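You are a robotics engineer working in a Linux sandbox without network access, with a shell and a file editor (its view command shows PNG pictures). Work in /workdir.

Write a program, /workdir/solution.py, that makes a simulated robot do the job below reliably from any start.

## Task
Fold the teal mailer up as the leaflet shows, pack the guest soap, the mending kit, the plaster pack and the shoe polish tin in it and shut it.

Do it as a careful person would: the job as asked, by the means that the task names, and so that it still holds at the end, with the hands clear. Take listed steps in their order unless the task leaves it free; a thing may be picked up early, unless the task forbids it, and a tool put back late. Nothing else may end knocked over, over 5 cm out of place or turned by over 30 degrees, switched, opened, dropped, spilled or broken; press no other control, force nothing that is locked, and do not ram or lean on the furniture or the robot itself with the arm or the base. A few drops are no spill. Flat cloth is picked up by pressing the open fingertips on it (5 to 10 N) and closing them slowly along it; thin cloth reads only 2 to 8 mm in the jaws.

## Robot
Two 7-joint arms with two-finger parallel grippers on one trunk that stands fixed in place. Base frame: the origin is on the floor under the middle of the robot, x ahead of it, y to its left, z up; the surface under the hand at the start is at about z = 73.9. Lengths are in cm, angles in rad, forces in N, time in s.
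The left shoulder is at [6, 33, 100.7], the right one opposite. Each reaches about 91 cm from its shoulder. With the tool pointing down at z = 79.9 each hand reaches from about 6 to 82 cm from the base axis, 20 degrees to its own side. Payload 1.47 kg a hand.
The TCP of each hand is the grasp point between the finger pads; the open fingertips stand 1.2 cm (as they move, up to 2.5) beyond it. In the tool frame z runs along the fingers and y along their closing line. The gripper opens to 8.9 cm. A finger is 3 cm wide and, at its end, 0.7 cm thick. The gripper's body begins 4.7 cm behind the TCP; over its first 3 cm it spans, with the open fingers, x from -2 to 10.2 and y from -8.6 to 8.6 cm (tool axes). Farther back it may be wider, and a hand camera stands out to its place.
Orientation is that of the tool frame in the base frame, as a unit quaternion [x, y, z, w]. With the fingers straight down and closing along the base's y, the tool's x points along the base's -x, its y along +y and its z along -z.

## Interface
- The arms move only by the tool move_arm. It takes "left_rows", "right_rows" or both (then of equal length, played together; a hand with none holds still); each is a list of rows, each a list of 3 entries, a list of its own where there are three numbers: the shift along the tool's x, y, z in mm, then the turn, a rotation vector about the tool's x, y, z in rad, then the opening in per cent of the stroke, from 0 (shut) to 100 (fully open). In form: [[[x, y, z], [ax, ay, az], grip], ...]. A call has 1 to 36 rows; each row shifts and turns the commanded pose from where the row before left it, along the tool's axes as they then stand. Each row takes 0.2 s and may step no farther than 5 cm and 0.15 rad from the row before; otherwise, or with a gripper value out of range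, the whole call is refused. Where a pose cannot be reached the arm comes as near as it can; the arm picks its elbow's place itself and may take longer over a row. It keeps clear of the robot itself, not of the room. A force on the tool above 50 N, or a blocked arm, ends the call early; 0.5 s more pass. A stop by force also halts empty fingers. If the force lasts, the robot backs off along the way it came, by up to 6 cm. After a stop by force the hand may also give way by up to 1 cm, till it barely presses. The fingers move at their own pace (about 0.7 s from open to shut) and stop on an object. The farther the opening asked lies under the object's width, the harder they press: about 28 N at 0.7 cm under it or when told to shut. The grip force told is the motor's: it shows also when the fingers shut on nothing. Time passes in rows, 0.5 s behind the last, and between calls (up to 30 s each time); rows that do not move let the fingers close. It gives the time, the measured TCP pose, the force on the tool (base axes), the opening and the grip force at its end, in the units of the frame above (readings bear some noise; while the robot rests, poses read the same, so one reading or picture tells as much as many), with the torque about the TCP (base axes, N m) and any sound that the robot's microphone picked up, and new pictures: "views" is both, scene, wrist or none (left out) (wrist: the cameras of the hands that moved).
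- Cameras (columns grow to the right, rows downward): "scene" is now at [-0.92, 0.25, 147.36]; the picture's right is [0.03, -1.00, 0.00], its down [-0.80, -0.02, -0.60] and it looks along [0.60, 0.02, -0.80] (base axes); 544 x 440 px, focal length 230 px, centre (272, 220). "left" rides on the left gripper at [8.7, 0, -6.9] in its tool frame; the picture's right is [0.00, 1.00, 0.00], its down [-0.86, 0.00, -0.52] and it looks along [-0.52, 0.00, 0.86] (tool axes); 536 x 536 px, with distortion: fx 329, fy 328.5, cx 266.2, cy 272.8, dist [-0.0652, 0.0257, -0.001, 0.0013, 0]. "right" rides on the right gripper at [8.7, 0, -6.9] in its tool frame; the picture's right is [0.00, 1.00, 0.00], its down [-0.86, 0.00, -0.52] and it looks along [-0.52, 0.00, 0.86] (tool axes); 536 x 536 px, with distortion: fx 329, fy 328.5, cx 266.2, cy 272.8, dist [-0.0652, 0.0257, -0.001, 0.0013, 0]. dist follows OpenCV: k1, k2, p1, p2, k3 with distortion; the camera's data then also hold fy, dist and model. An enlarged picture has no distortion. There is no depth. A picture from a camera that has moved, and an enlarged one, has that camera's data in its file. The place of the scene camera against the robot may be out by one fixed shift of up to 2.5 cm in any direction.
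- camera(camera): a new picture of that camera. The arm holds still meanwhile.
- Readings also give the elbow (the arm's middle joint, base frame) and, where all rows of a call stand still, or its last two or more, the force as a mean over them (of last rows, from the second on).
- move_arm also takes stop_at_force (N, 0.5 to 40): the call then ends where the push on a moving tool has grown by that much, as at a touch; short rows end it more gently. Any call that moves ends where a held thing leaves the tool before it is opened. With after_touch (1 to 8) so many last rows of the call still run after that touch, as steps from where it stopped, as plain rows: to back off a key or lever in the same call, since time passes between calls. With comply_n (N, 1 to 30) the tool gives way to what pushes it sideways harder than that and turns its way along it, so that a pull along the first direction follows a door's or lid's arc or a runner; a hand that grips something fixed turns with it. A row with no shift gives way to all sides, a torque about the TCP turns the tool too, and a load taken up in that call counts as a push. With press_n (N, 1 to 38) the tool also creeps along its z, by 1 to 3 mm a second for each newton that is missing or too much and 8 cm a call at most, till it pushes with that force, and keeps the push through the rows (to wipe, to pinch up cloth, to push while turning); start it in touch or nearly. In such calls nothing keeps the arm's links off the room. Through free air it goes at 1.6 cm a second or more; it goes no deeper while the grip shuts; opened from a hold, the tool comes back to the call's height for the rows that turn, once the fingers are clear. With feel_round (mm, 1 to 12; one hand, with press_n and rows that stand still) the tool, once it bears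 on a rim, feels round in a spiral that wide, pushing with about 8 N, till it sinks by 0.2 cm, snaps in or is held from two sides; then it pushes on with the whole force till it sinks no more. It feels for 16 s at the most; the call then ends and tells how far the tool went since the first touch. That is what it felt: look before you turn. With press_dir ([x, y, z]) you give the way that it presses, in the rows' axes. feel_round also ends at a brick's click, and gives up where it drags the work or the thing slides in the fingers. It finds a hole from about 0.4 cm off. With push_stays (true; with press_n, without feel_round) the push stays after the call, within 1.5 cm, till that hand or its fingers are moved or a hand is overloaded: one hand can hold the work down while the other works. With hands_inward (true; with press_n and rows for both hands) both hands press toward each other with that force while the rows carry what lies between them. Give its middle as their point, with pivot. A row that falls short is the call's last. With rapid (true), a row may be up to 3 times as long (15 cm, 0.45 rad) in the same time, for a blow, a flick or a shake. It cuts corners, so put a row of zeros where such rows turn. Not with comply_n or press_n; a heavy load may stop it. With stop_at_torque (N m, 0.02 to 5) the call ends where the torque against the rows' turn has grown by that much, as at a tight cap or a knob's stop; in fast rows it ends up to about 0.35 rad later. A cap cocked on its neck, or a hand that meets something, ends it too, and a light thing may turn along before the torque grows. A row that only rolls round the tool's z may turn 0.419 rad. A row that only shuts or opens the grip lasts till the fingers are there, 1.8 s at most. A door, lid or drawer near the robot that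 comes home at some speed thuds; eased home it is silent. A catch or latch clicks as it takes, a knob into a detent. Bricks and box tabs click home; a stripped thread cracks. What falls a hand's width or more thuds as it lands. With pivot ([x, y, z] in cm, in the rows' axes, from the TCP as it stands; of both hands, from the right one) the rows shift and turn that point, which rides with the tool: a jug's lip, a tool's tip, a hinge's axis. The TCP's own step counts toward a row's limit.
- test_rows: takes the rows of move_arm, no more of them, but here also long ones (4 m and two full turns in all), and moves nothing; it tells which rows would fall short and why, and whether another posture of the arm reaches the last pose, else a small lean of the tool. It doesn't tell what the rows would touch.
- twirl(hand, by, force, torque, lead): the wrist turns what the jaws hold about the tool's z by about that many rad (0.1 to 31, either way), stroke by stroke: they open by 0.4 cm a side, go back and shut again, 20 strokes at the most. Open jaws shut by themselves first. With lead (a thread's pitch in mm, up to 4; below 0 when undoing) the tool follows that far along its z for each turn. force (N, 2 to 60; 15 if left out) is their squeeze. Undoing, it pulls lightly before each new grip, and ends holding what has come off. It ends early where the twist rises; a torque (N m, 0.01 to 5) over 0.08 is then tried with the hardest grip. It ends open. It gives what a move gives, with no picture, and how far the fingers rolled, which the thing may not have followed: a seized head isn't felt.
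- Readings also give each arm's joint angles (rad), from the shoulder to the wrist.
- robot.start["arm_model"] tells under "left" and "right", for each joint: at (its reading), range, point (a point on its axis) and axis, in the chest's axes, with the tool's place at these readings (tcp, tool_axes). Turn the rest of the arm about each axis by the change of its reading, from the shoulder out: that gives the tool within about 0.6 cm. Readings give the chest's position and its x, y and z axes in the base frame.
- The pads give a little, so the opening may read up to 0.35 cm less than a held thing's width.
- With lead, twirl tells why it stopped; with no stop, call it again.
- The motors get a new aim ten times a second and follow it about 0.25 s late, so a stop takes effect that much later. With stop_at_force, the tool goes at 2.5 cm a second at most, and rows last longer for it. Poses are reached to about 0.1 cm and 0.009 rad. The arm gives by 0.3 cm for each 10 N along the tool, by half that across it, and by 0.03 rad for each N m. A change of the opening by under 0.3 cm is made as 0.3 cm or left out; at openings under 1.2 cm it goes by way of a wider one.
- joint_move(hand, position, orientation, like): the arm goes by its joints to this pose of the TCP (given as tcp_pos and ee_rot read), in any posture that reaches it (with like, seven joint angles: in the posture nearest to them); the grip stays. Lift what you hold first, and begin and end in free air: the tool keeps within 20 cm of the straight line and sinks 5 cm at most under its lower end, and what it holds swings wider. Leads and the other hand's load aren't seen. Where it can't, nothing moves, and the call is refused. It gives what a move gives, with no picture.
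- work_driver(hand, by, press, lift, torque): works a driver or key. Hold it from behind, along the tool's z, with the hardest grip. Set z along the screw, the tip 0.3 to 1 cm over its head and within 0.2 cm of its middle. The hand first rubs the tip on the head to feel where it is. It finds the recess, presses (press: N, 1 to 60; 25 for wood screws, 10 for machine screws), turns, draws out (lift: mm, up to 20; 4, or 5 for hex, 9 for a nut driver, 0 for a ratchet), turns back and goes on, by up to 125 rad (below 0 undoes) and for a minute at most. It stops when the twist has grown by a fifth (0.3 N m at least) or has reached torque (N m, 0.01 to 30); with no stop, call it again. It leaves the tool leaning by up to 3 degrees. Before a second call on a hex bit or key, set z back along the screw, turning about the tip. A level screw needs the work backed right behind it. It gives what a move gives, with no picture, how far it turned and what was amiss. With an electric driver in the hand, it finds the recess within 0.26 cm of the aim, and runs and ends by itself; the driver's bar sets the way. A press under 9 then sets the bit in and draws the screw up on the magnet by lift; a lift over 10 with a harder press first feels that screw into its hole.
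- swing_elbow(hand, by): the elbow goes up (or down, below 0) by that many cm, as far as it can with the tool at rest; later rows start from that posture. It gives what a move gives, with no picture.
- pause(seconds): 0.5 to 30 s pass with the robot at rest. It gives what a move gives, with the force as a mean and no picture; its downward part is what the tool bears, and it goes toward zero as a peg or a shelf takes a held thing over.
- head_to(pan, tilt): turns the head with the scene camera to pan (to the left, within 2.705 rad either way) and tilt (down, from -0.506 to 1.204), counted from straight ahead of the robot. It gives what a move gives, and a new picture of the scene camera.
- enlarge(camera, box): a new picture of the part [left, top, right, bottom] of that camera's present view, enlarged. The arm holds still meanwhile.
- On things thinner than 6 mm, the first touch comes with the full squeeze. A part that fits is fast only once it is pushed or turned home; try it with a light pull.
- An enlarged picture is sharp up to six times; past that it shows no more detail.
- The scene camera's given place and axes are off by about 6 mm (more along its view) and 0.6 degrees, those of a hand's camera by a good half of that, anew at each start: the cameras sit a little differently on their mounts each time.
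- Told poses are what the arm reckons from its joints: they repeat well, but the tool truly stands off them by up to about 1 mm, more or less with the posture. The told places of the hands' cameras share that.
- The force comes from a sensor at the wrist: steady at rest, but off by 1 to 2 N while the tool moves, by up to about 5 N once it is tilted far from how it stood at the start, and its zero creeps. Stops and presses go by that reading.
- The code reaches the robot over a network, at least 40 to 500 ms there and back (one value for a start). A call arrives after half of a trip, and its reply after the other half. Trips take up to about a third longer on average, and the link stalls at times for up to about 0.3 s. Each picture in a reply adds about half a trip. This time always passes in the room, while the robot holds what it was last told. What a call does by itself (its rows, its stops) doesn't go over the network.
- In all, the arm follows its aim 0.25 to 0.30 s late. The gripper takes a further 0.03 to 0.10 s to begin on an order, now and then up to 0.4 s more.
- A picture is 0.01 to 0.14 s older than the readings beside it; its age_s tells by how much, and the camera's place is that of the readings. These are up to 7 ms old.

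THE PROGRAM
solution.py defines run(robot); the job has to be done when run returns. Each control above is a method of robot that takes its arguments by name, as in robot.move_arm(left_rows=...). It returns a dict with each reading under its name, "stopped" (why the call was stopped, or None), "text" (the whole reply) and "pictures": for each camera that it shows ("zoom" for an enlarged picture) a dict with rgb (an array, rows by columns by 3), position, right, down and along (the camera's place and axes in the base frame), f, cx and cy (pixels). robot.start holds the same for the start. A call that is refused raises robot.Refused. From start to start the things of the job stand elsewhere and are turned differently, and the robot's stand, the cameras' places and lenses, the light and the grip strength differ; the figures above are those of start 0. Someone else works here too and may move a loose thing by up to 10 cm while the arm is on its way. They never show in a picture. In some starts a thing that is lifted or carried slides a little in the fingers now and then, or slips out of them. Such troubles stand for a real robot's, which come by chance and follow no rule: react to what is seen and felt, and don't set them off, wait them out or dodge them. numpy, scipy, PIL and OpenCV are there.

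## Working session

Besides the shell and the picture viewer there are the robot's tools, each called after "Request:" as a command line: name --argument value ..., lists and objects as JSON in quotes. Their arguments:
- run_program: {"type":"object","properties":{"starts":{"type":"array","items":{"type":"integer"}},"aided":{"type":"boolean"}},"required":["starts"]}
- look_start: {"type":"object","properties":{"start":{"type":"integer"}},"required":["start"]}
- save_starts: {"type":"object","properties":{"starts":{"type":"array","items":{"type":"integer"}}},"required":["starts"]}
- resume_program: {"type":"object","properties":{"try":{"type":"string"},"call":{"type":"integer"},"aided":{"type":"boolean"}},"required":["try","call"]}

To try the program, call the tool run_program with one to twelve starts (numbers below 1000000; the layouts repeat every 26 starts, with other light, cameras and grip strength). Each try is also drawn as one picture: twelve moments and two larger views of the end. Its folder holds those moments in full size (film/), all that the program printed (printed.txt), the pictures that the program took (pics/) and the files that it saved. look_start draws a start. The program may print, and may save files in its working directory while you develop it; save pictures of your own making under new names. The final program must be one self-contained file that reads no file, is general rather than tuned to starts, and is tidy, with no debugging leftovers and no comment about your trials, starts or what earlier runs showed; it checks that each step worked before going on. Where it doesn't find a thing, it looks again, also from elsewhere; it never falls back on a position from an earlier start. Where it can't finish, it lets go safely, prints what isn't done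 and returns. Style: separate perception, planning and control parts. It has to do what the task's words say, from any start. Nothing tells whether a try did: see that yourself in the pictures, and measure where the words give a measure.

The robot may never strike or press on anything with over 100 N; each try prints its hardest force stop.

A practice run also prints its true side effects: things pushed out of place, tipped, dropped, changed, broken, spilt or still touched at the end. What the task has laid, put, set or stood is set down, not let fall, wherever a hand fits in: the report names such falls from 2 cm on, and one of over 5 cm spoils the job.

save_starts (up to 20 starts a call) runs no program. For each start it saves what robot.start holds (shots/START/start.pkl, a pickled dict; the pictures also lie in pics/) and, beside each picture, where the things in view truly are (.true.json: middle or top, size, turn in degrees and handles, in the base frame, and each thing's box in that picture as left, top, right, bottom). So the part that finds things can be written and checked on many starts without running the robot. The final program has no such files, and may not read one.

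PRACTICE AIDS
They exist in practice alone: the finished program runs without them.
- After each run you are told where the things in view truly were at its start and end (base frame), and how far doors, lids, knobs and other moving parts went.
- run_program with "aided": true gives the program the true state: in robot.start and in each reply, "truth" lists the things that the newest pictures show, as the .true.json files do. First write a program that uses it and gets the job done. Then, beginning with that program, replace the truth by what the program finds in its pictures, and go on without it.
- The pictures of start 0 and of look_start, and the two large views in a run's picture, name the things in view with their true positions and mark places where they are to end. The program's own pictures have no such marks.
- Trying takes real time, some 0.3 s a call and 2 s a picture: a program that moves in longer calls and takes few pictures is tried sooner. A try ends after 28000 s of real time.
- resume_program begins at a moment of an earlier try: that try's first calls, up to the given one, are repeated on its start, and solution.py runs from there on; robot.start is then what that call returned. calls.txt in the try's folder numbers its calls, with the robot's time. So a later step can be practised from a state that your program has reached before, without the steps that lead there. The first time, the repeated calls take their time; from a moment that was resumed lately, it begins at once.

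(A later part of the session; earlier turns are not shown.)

```bash
cd /workdir && ls && ls src ex dev
```

```text
__pycache__
dev
ex
pics
runs
shots
solution.py
src
start0
dev:
base0.py
build.sh
devlib.py
kin.py
mont.py
off.py
rect.py
search.py
tops.py
tp.py

ex:
e1.py
e2.py
e3.py
e4.py
e5.py
e6.py
e7.py
k.py
lib.py

src:
10_geometry.py
20_perception.py
40_control.py
```

```bash
cd /workdir && cat src/00* 2>/dev/null; cat src/10_geometry.py
```

```text
"""Folds the teal mailer, packs four small goods in it and shuts it.

Lengths are in cm and angles in degrees unless a name says otherwise. The mailer's own frame has its
origin on the table under the middle of its floor, u toward the lid, v to the left and z up.
"""
import re
from dataclasses import dataclass, replace

import cv2
import numpy as np
from scipy import ndimage
from scipy.optimize import least_squares
from scipy.spatial.transform import Rotation

# ======================================================================================================
# Geometry: the mailer, the hands and frames on the table
# ======================================================================================================

LEFT, RIGHT = 1, -1
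HAND = {LEFT: "left", RIGHT: "right"}
UP = np.array([0.0, 0.0, 1.0])
CARD = 0.3


def vec(*values):
    return np.array(values, float)


def unit(v):
    return np.asarray(v, float) / np.linalg.norm(v)


def turn(axis, degrees):
    return cv2.Rodrigues(np.asarray(axis, float) * np.radians(degrees))[0]


def wrap(degrees, period=360.0):
    return (degrees + period / 2) % period - period / 2


@dataclass(frozen=True)
class Panel:
    """One stiff piece of the blank, as it lies flat: its crease and its outline in (u, v)."""
    parent: object
    crease: tuple
    axis: tuple
    outline: tuple


def _both_halves(half):
    return tuple(half) + tuple((u, -v) for u, v in reversed(half))


def _cut_pattern():
    panels = {
        "floor": Panel(None, (-5.4, 0), (0, -1), _both_halves([(-5.4, 9.58), (5.4, 9.58)])),
        "front": Panel("floor", (-5.4, 0), (0, 1), _both_halves(
            [(-10.45, 0.3), (-10.8, 0.85), (-11.45, 1.05), (-11.45, 9.24), (-5.4, 9.24)])),
        "back": Panel("floor", (5.4, 0), (0, -1), _both_halves([(5.4, 9.24), (11.52, 9.24)])),
        "lid": Panel("back", (11.52, 0), (0, -1), _both_halves([(11.52, 8.4), (21.96, 8.4)])),
        "tuck": Panel("lid", (21.96, 0), (0, -1), _both_halves(
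            [(21.96, 7.9), (25.2, 7.9), (26.2, 7.6), (27.0, 6.8), (27.35, 5.7)])),
    }
    ear = [(5.7, 9.24), (5.7, 13.6), (6.1, 14.05), (9.8, 14.05), (11.1, 11.65), (11.3, 9.24)]
    wing = [(11.75, 8.4), (11.9, 9.4), (12.5, 10.6), (13.6, 11.8), (16.1, 13.55), (19.5, 13.55), (21.25, 8.4)]
    for side in (LEFT, RIGHT):
        for name, parent, crease, outline in (
                ("front ear", "front", 9.24, [(-u, v) for u, v in reversed(ear)]),
                ("back ear", "back", 9.24, ear),
                ("wing", "lid", 8.4, wing),
                ("outer", "floor", 9.58, [(-5.55, 9.58), (-5.55, 15.68), (5.55, 15.68), (5.55, 9.58)]),
                ("top", ("outer", side), 15.68, [(-5.15, 15.68), (-5.15, 16.35), (5.15, 16.35), (5.15, 15.68)]),
                ("inner", ("top", side), 16.35, [(-5.15, 16.35), (-4.8, 22.05), (4.8, 22.05), (5.15, 16.35)])):
            points = tuple((u, side * v) for u, v in outline[::side])
            panels[name, side] = Panel(parent, (0, side * crease), (side, 0), points)
    return panels


PANELS = _cut_pattern()


def panel_frames(folds):
    """Rotation and shift that take each panel from the flat blank to where these crease angles put it."""
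    frames = {None: (np.eye(3), np.zeros(3))}
    for name, panel in PANELS.items():
        rot, shift = frames[panel.parent]
        bend = turn((*panel.axis, 0), folds.get(name, 0.0))
        crease = vec(*panel.crease, CARD / 2)
        frames[name] = rot @ bend, shift + rot @ (crease - bend @ crease)
    del frames[None]
    return frames


@dataclass(frozen=True)
class Pose:
    """A hand: the point midway between its fingertips, its tool axes and its opening."""
    tip: np.ndarray
    rot: np.ndarray
    width: float = 0.0

    @property
    def tcp(self):
        return self.tip - self.rot[:, 2] * finger_reach(self.width)

    def shifted(self, by):
        return replace(self, tip=self.tip + by)

    def opened(self, width):
        return replace(self, width=width)

    def turned(self, about, axis, degrees):
        rot = turn(axis, degrees)
        return replace(self, tip=about + rot @ (self.tip - about), rot=rot @ self.rot)


def finger_reach(width):
    """How far the fingertips stand beyond the TCP; they swing on 5.5 cm links."""
    return np.sqrt(5.5 ** 2 - (width / 2 - 0.89) ** 2) - 3.0


def attitude(lean_x, lean_y, heading):
    """Tool axes with the wrist leaning so far toward x and y, and the camera on the side of the heading."""
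    return turn((-lean_y, lean_x, 0), 1.0) @ turn(UP, heading) @ np.diag([1.0, -1.0, -1.0])


def lean_and_heading(rot, hand):
    """The reverse of attitude, with the heading inside the span that this hand's wrist can roll through."""
    back = -rot[:, 2]
    lean = back[:2] / max(np.hypot(*back[:2]), 1e-9) * np.degrees(np.arccos(np.clip(back[2], -1, 1)))
    camera = turn((-lean[1], lean[0], 0), -1.0) @ rot[:, 0]
    middle = -30.0 * hand
    return vec(*lean, middle + wrap(np.degrees(np.arctan2(camera[1], camera[0])) - middle))


SHUT_TIP = np.array([(a * x, b * y, z) for x, y, z in ((1.5, 0.65, 0.0), (0.6, 1.3, -0.85))
                     for a in (1, -1) for b in (1, -1)])


@dataclass(frozen=True)
class Site:
    """A frame on the table. With side = RIGHT it is mirrored, so that v counts outward on that side."""
    origin: np.ndarray
    yaw: float
    side: int = LEFT

    def on(self, side):
        return replace(self, side=side)

    def direction(self, u, v, z):
        return turn(UP, self.yaw) @ vec(u, self.side * v, z)

    def point(self, u, v, z):
        return self.origin + self.direction(u, v, z)

    def local(self, point):
        return (np.asarray(point) - self.origin) @ turn(UP, self.yaw) * (1, self.side, 1)

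    def rot(self, aim):
        lean_u, lean_v, heading = aim
        return turn(UP, self.yaw) @ attitude(lean_u, self.side * lean_v, self.side * heading)

    def pose(self, at, aim, width=0.0):
        return Pose(self.point(*at), self.rot(aim), width)

    def against(self, panel, spot, folds, aim, gap=0.0, inside=False):
        """Shut fingertips that touch a panel's outside (or inside) at a spot of the flat blank."""
        rot, shift = panel_frames(folds)[panel]
        yaw = turn(UP, self.yaw)
        point = self.origin + yaw @ (rot @ vec(spot[0], self.side * spot[1], CARD * inside) + shift)
        normal = yaw @ rot[:, 2] * (1 if inside else -1)
        tool = self.rot(aim)
        return Pose(point + normal * (gap - np.min(SHUT_TIP @ tool.T @ normal)), tool)


    def pinching(self, panel, spot, folds, bearing, camera=1, width=0.0, back=0.0):
        """Jaws astride a panel with their tips at a spot of the flat blank, or `back` cm short of it.

        The wrist lies in the panel's plane, at a bearing from u toward v as the blank lies flat; the camera is
        a quarter turn further on (1) or back (-1).
        """
        rot, shift = panel_frames(folds)[panel]
        yaw = turn(UP, self.yaw)
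        point = self.origin + yaw @ (rot @ vec(spot[0], self.side * spot[1], CARD / 2) + shift)
        wrist, lens = (yaw @ rot @ turn(UP, self.side * angle)[:, 0] for angle in (bearing, bearing + 90 * camera))
        return Pose(point + wrist * back, np.column_stack([lens, np.cross(lens, wrist), -wrist]), width)
```

```bash
cd /workdir && cat src/20_perception.py src/40_control.py
```

```text
# ======================================================================================================
# Perception: what the pictures show
# ======================================================================================================


@dataclass(frozen=True)
class View:
    """A picture without distortion and its camera, whose axes are the rows right, down and along."""
    camera: str
    rgb: np.ndarray
    position: np.ndarray
    axes: np.ndarray
    focal: np.ndarray
    centre: np.ndarray

    @staticmethod
    def of(camera, picture):
        focal, centre = vec(picture["f"], picture.get("fy", picture["f"])), vec(picture["cx"], picture["cy"]) - 0.5
        rgb = np.ascontiguousarray(picture["rgb"], np.uint8)
        if picture.get("dist") is not None:
            matrix = np.array([[focal[0], 0, centre[0]], [0, focal[1], centre[1]], [0, 0, 1]])
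            rgb = cv2.undistort(rgb, matrix, vec(*picture["dist"]))
        axes = np.array([picture[name] for name in ("right", "down", "along")], float)
        return View(camera, rgb, vec(*picture["position"]), axes, focal, centre)

    def corrected(self, error):
        """With the camera shifted and turned (cm and degrees, in its own axes) to where it truly sits."""
        return replace(self, position=self.position + error[:3] @ self.axes, axes=turn(error[3:], -1.0) @ self.axes)

    def project(self, points):
        seen = (np.asarray(points) - self.position) @ self.axes.T
        return seen[..., :2] / np.maximum(seen[..., 2:], 0.5) * self.focal + self.centre

    def scale(self, point):
        """Pixels to the cm at this point."""
        return self.focal[0] / max((point - self.position) @ self.axes[2], 5.0)

    def sample(self, image, points):
        pixels = self.project(points)
        return ndimage.map_coordinates(image, [pixels[..., 1], pixels[..., 0]], order=1, mode="nearest")


@dataclass(frozen=True)
class Plan:
    """A square grid on a level plane; rows run along x and columns along y."""
    middle: np.ndarray
    half: float
    cell: float

    def points(self):
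        ticks = np.arange(-self.half, self.half + 1e-6, self.cell)
        return self.middle + np.stack(np.broadcast_arrays(ticks[:, None], ticks[None, :], 0.0), axis=-1)

    def picture(self, view):
        pixels = view.project(self.points()).astype(np.float32)
        smooth = cv2.GaussianBlur(view.rgb, (0, 0), max(0.5, 0.4 * self.cell * view.scale(self.middle)))
        return cv2.remap(smooth, pixels, None, cv2.INTER_LINEAR)

    def cover(self, polygons):
        size = int(round(2 * self.half / self.cell)) + 1
        return fill((size, size), [(np.asarray(p) - self.middle + self.half)[:, 1::-1] / self.cell for p in polygons])


def fill(shape, polygons):
    mask = np.zeros(shape[:2], np.uint8)
    for polygon in polygons:
        cv2.fillPoly(mask, [np.round(polygon * 16).astype(np.int32)], 1, shift=4)
    return mask > 0


def depth_in(mask):
    return cv2.distanceTransform(mask.astype(np.uint8), cv2.DIST_L2, cv2.DIST_MASK_PRECISE)


def rim_distance(mask):
    """Pixels from the mask's rim, below zero inside it."""
    return cv2.GaussianBlur(np.where(mask, 0.5 - depth_in(mask), np.minimum(depth_in(~mask), 999) - 0.5), (0, 0), 0.8)


def without_gaps(mask, radius):
    return depth_in(depth_in(~mask) <= radius) > radius


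def teal_in(rgb):
    red, green, blue = np.moveaxis(cv2.GaussianBlur(rgb.astype(np.float32), (0, 0), 0.7), -1, 0)
    return (np.minimum(green, blue) - red) / (np.minimum(green, blue) + red + 24) > 0.13


@dataclass(frozen=True)
class Mailer:
    """Where the mailer lies and how far each crease is folded."""
    site: Site
    folds: dict

    def refolded(self, changes):
        return replace(self, folds={**self.folds, **changes})

    def frames(self):
        yaw = turn(UP, self.site.yaw)
        return {name: (yaw @ rot, self.site.origin + yaw @ shift)
                for name, (rot, shift) in panel_frames(self.folds).items()}

    def faces(self, eye):
        """The outline of each panel on the side that is turned to the eye."""
        return [np.insert(PANELS[name].outline, 2, CARD * ((eye - shift) @ rot[:, 2] > 0), axis=1) @ rot.T + shift
                for name, (rot, shift) in self.frames().items()]

    def silhouette(self, view):
        return fill(view.rgb.shape, [view.project(face) for face in self.faces(view.position)])


def along(outline, step=0.4):
    """Points that follow a closed outline, and its outward normal at each."""
    corners = np.array(outline, float)
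    sense = np.sign(cv2.contourArea(corners.astype(np.float32), oriented=True))
    points, normals = [], []
    for start, end in zip(corners, np.roll(corners, -1, axis=0)):
        count = int(np.linalg.norm(end - start) / step) + 1
        points += [start + (end - start) * (index + 0.5) / count for index in range(count)]
        normals += [unit((end - start)[::-1] * (1, -1)) * sense] * count
    return np.array(points), np.array(normals)


RIMS = {name: along(panel.outline) for name, panel in PANELS.items()}


class Outline:
    """Compares the rim of the teal in one view with that of a supposed mailer."""

    def __init__(self, view, mailer):
        self.scale = view.scale(mailer.site.origin)
        self.teal = without_gaps(teal_in(view.rgb), 0.3 * self.scale)
        self.distance = rim_distance(self.teal) / self.scale
        self.rim = {}

    def trace(self, view, mailer):
        """Picks the points of the panels that lie on the silhouette's rim."""
        depth = depth_in(without_gaps(mailer.silhouette(view), 0.4 * self.scale))
        size = vec(*view.rgb.shape[1::-1])
        for name, (rot, shift) in mailer.frames().items():
            points = np.insert(RIMS[name][0], 2, CARD * ((view.position - shift) @ rot[:, 2] > 0), axis=1)
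            placed = points @ rot.T + shift
            in_picture = np.all(np.abs(view.project(placed) - size / 2) < size / 2 - 6, axis=1)
            self.rim[name] = points[in_picture & (view.sample(depth, placed) < 1.9)]

    def gaps(self, view, mailer):
        points = [self.rim[name] @ rot.T + shift for name, (rot, shift) in mailer.frames().items()]
        return view.sample(self.distance, np.vstack(points))

    def match(self, view, mailer):
        """The share of the supposed rim that the picture bears out."""
        self.trace(view, mailer)
        gaps = np.abs(self.gaps(view, mailer))
        return np.sum(gaps < 0.15 + 1.5 / self.scale) / max(len(gaps), 1)


def spot_mailer(view, folds, level):
    """A first idea of where the mailer is, from trying its shape at every place and turn."""
    plan = Plan(vec(55, 0, level), 80, 1.0)
    teal = teal_in(plan.picture(view)).astype(np.float32)
    best = (-np.inf, None)
    for yaw in range(-180, 180, 6):
        faces = Mailer(Site(plan.middle, yaw), folds).faces(view.position)
        rays = [face - view.position for face in faces]
        shadow = replace(plan, half=45).cover([view.position + ray * (level - view.position[2]) / ray[:, 2:]
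                                               for ray in rays])
        pattern = (2.0 * shadow - (depth_in(~shadow) < 4)).astype(np.float32)
        score = cv2.filter2D(teal, -1, pattern, borderType=cv2.BORDER_CONSTANT) - 0.4 * shadow.sum()
        if score.max() > best[0]:
            best = score.max(), Site(plan.points()[np.unravel_index(score.argmax(), score.shape)], yaw)
    return Mailer(best[1], folds)


def fit_mailer(view, guess, creases=()):
    """Fits place, turn and the named creases to the picture; also gives how well it then matches."""
    outline = Outline(view, guess)

    def build(values):
        site = Site(guess.site.origin + vec(*values[:2], 0), guess.site.yaw + values[2] * 4)
        return Mailer(site, {**guess.folds, **{name: guess.folds.get(name, 0) + change * 8
                                               for name, change in zip(creases, values[3:])}})

    values = np.zeros(3 + len(creases))
    for slack in (1.5, 0.5, 0.2, 0.1):
        outline.trace(view, build(values))
        values = settle(lambda x: np.r_[outline.gaps(view, build(x)), 0.05 * x[3:]], values, slack)
    return build(values), outline.match(view, build(values))


def settle(misfits, start, slack):
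    """Least squares in which misfits well over the slack count for little."""
    return least_squares(lambda x: misfits(x + start), np.zeros(len(start)), loss="cauchy", f_scale=slack,
                         ftol=1e-4, xtol=1e-4, max_nfev=30).x + start

# ======================================================================================================
# Control: moving the hands
# ======================================================================================================

STROKE = 8.88
FAST, STEADY, SLOW = 4.0, 1.2, 0.5


class Setback(Exception):
    """A step did not go as planned."""


class Arms:
    """Plays lists of poses on one hand or both and keeps track of what was commanded."""

    def __init__(self, robot):
        self.robot = robot
        self.reply = robot.start
        self.pose = {hand: self.measured(hand) for hand in HAND}
        self.heard = ""

    def measured(self, hand):
        name = HAND[hand]
        rot = Rotation.from_quat(self.reply[name + "_ee_rot"]).as_matrix()
        width = float(np.clip(self.reply[name + "_gripper_width"], 0, STROKE))
        return Pose(vec(*self.reply[name + "_tcp_pos"]) + rot[:, 2] * finger_reach(width), rot, width)

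    def force(self, hand):
        return vec(*self.reply[HAND[hand] + "_force"])

    def go(self, hand, *poses, pace=FAST, **options):
        return self.together({hand: poses}, pace=pace, **options)

    def together(self, paths, pace=FAST, carrying=False, **options):
        """Goes through the poses at up to `pace` cm a row. True if a touch that was asked for ended it."""
        steps = self._steps(paths, pace)
        while steps:
            rows, wanted = {hand: [] for hand in steps[0]}, dict(self.pose)
            for step in steps[:36]:
                for hand, pose in step.items():
                    rows[hand].append(self._row(self.pose[hand], pose))
                    self.pose[hand] = pose
            self.reply = self.robot.move_arm(**{HAND[hand] + "_rows": rows[hand] for hand in rows}, **options)
            text = self.reply["text"]
            self.heard += text
            if not self.reply["stopped"] and "out of reach" not in text:
                steps = steps[36:]
                continue
            for hand in HAND:
                self._take_measured(hand)
            if "as much as was asked" in text:
                return True
            row = re.search(r"in row (\d+)", text)
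            if "left the tool" not in text or carrying:
                raise Setback("an arm stopped short: " + str(self.reply["stopped"] or "out of reach"))
            # Card that gives way between the jaws reads as a lost grip: go on from where the call ended.
            steps = [{**wanted, **step} for step in steps[min(int(row[1]) if row else 36, len(steps)) - 1:]]
            steps[:1] = self._steps({hand: [pose] for hand, pose in steps[0].items()}, pace)
        return False

    def press(self, hand, newtons):
        """Bears straight down with this force until the hand is moved again."""
        pose = self.pose[hand]
        rows = {HAND[hand] + "_rows": [self._row(pose, pose)] * 8}
        self.reply = self.robot.move_arm(**rows, press_n=newtons, press_dir=(-pose.rot[2]).tolist(), push_stays=True)
        self._take_measured(hand)

    def ease_off(self, hand):
        """Ends a press, which has left the commanded pose below the true one."""
        self.go(hand, self.pose[hand].shifted(UP * 4.5), pace=STEADY)
        self._take_measured(hand)

    def _take_measured(self, hand):
        now, width = self.measured(hand), self.pose[hand].width
        self.pose[hand] = Pose(now.tcp + now.rot[:, 2] * finger_reach(width), now.rot, width)

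    def _steps(self, paths, pace):
        steps, last = [], dict(self.pose)
        for index in range(max(map(len, paths.values()))):
            goal = {hand: path[min(index, len(path) - 1)] for hand, path in paths.items()}
            aims = {hand: (lean_and_heading(last[hand].rot, hand), lean_and_heading(goal[hand].rot, hand))
                    for hand in goal}
            count = 1
            for hand, (start, end) in aims.items():
                swing = np.hypot(*(end - start)[:2]) + abs(end[2] - start[2])
                way = np.linalg.norm(goal[hand].tip - last[hand].tip)
                count = max(count, int(np.ceil(max(way / pace, swing / 8.2) - 1e-6)))
            for part in np.arange(1, count + 1) / count:
                steps.append({hand: Pose(last[hand].tip + part * (goal[hand].tip - last[hand].tip),
                                         attitude(*(start + part * (end - start))),
                                         last[hand].width + part * (goal[hand].width - last[hand].width))
                              for hand, (start, end) in aims.items()})
            last.update(goal)
        return steps

    @staticmethod
    def _row(start, end):
        shift = start.rot.T @ (end.tcp - start.tcp) * 10
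        twist = Rotation.from_matrix(start.rot.T @ end.rot).as_rotvec()
        return [shift.tolist(), twist.tolist(), float(np.clip(end.width / STROKE * 100, 0, 100))]
```

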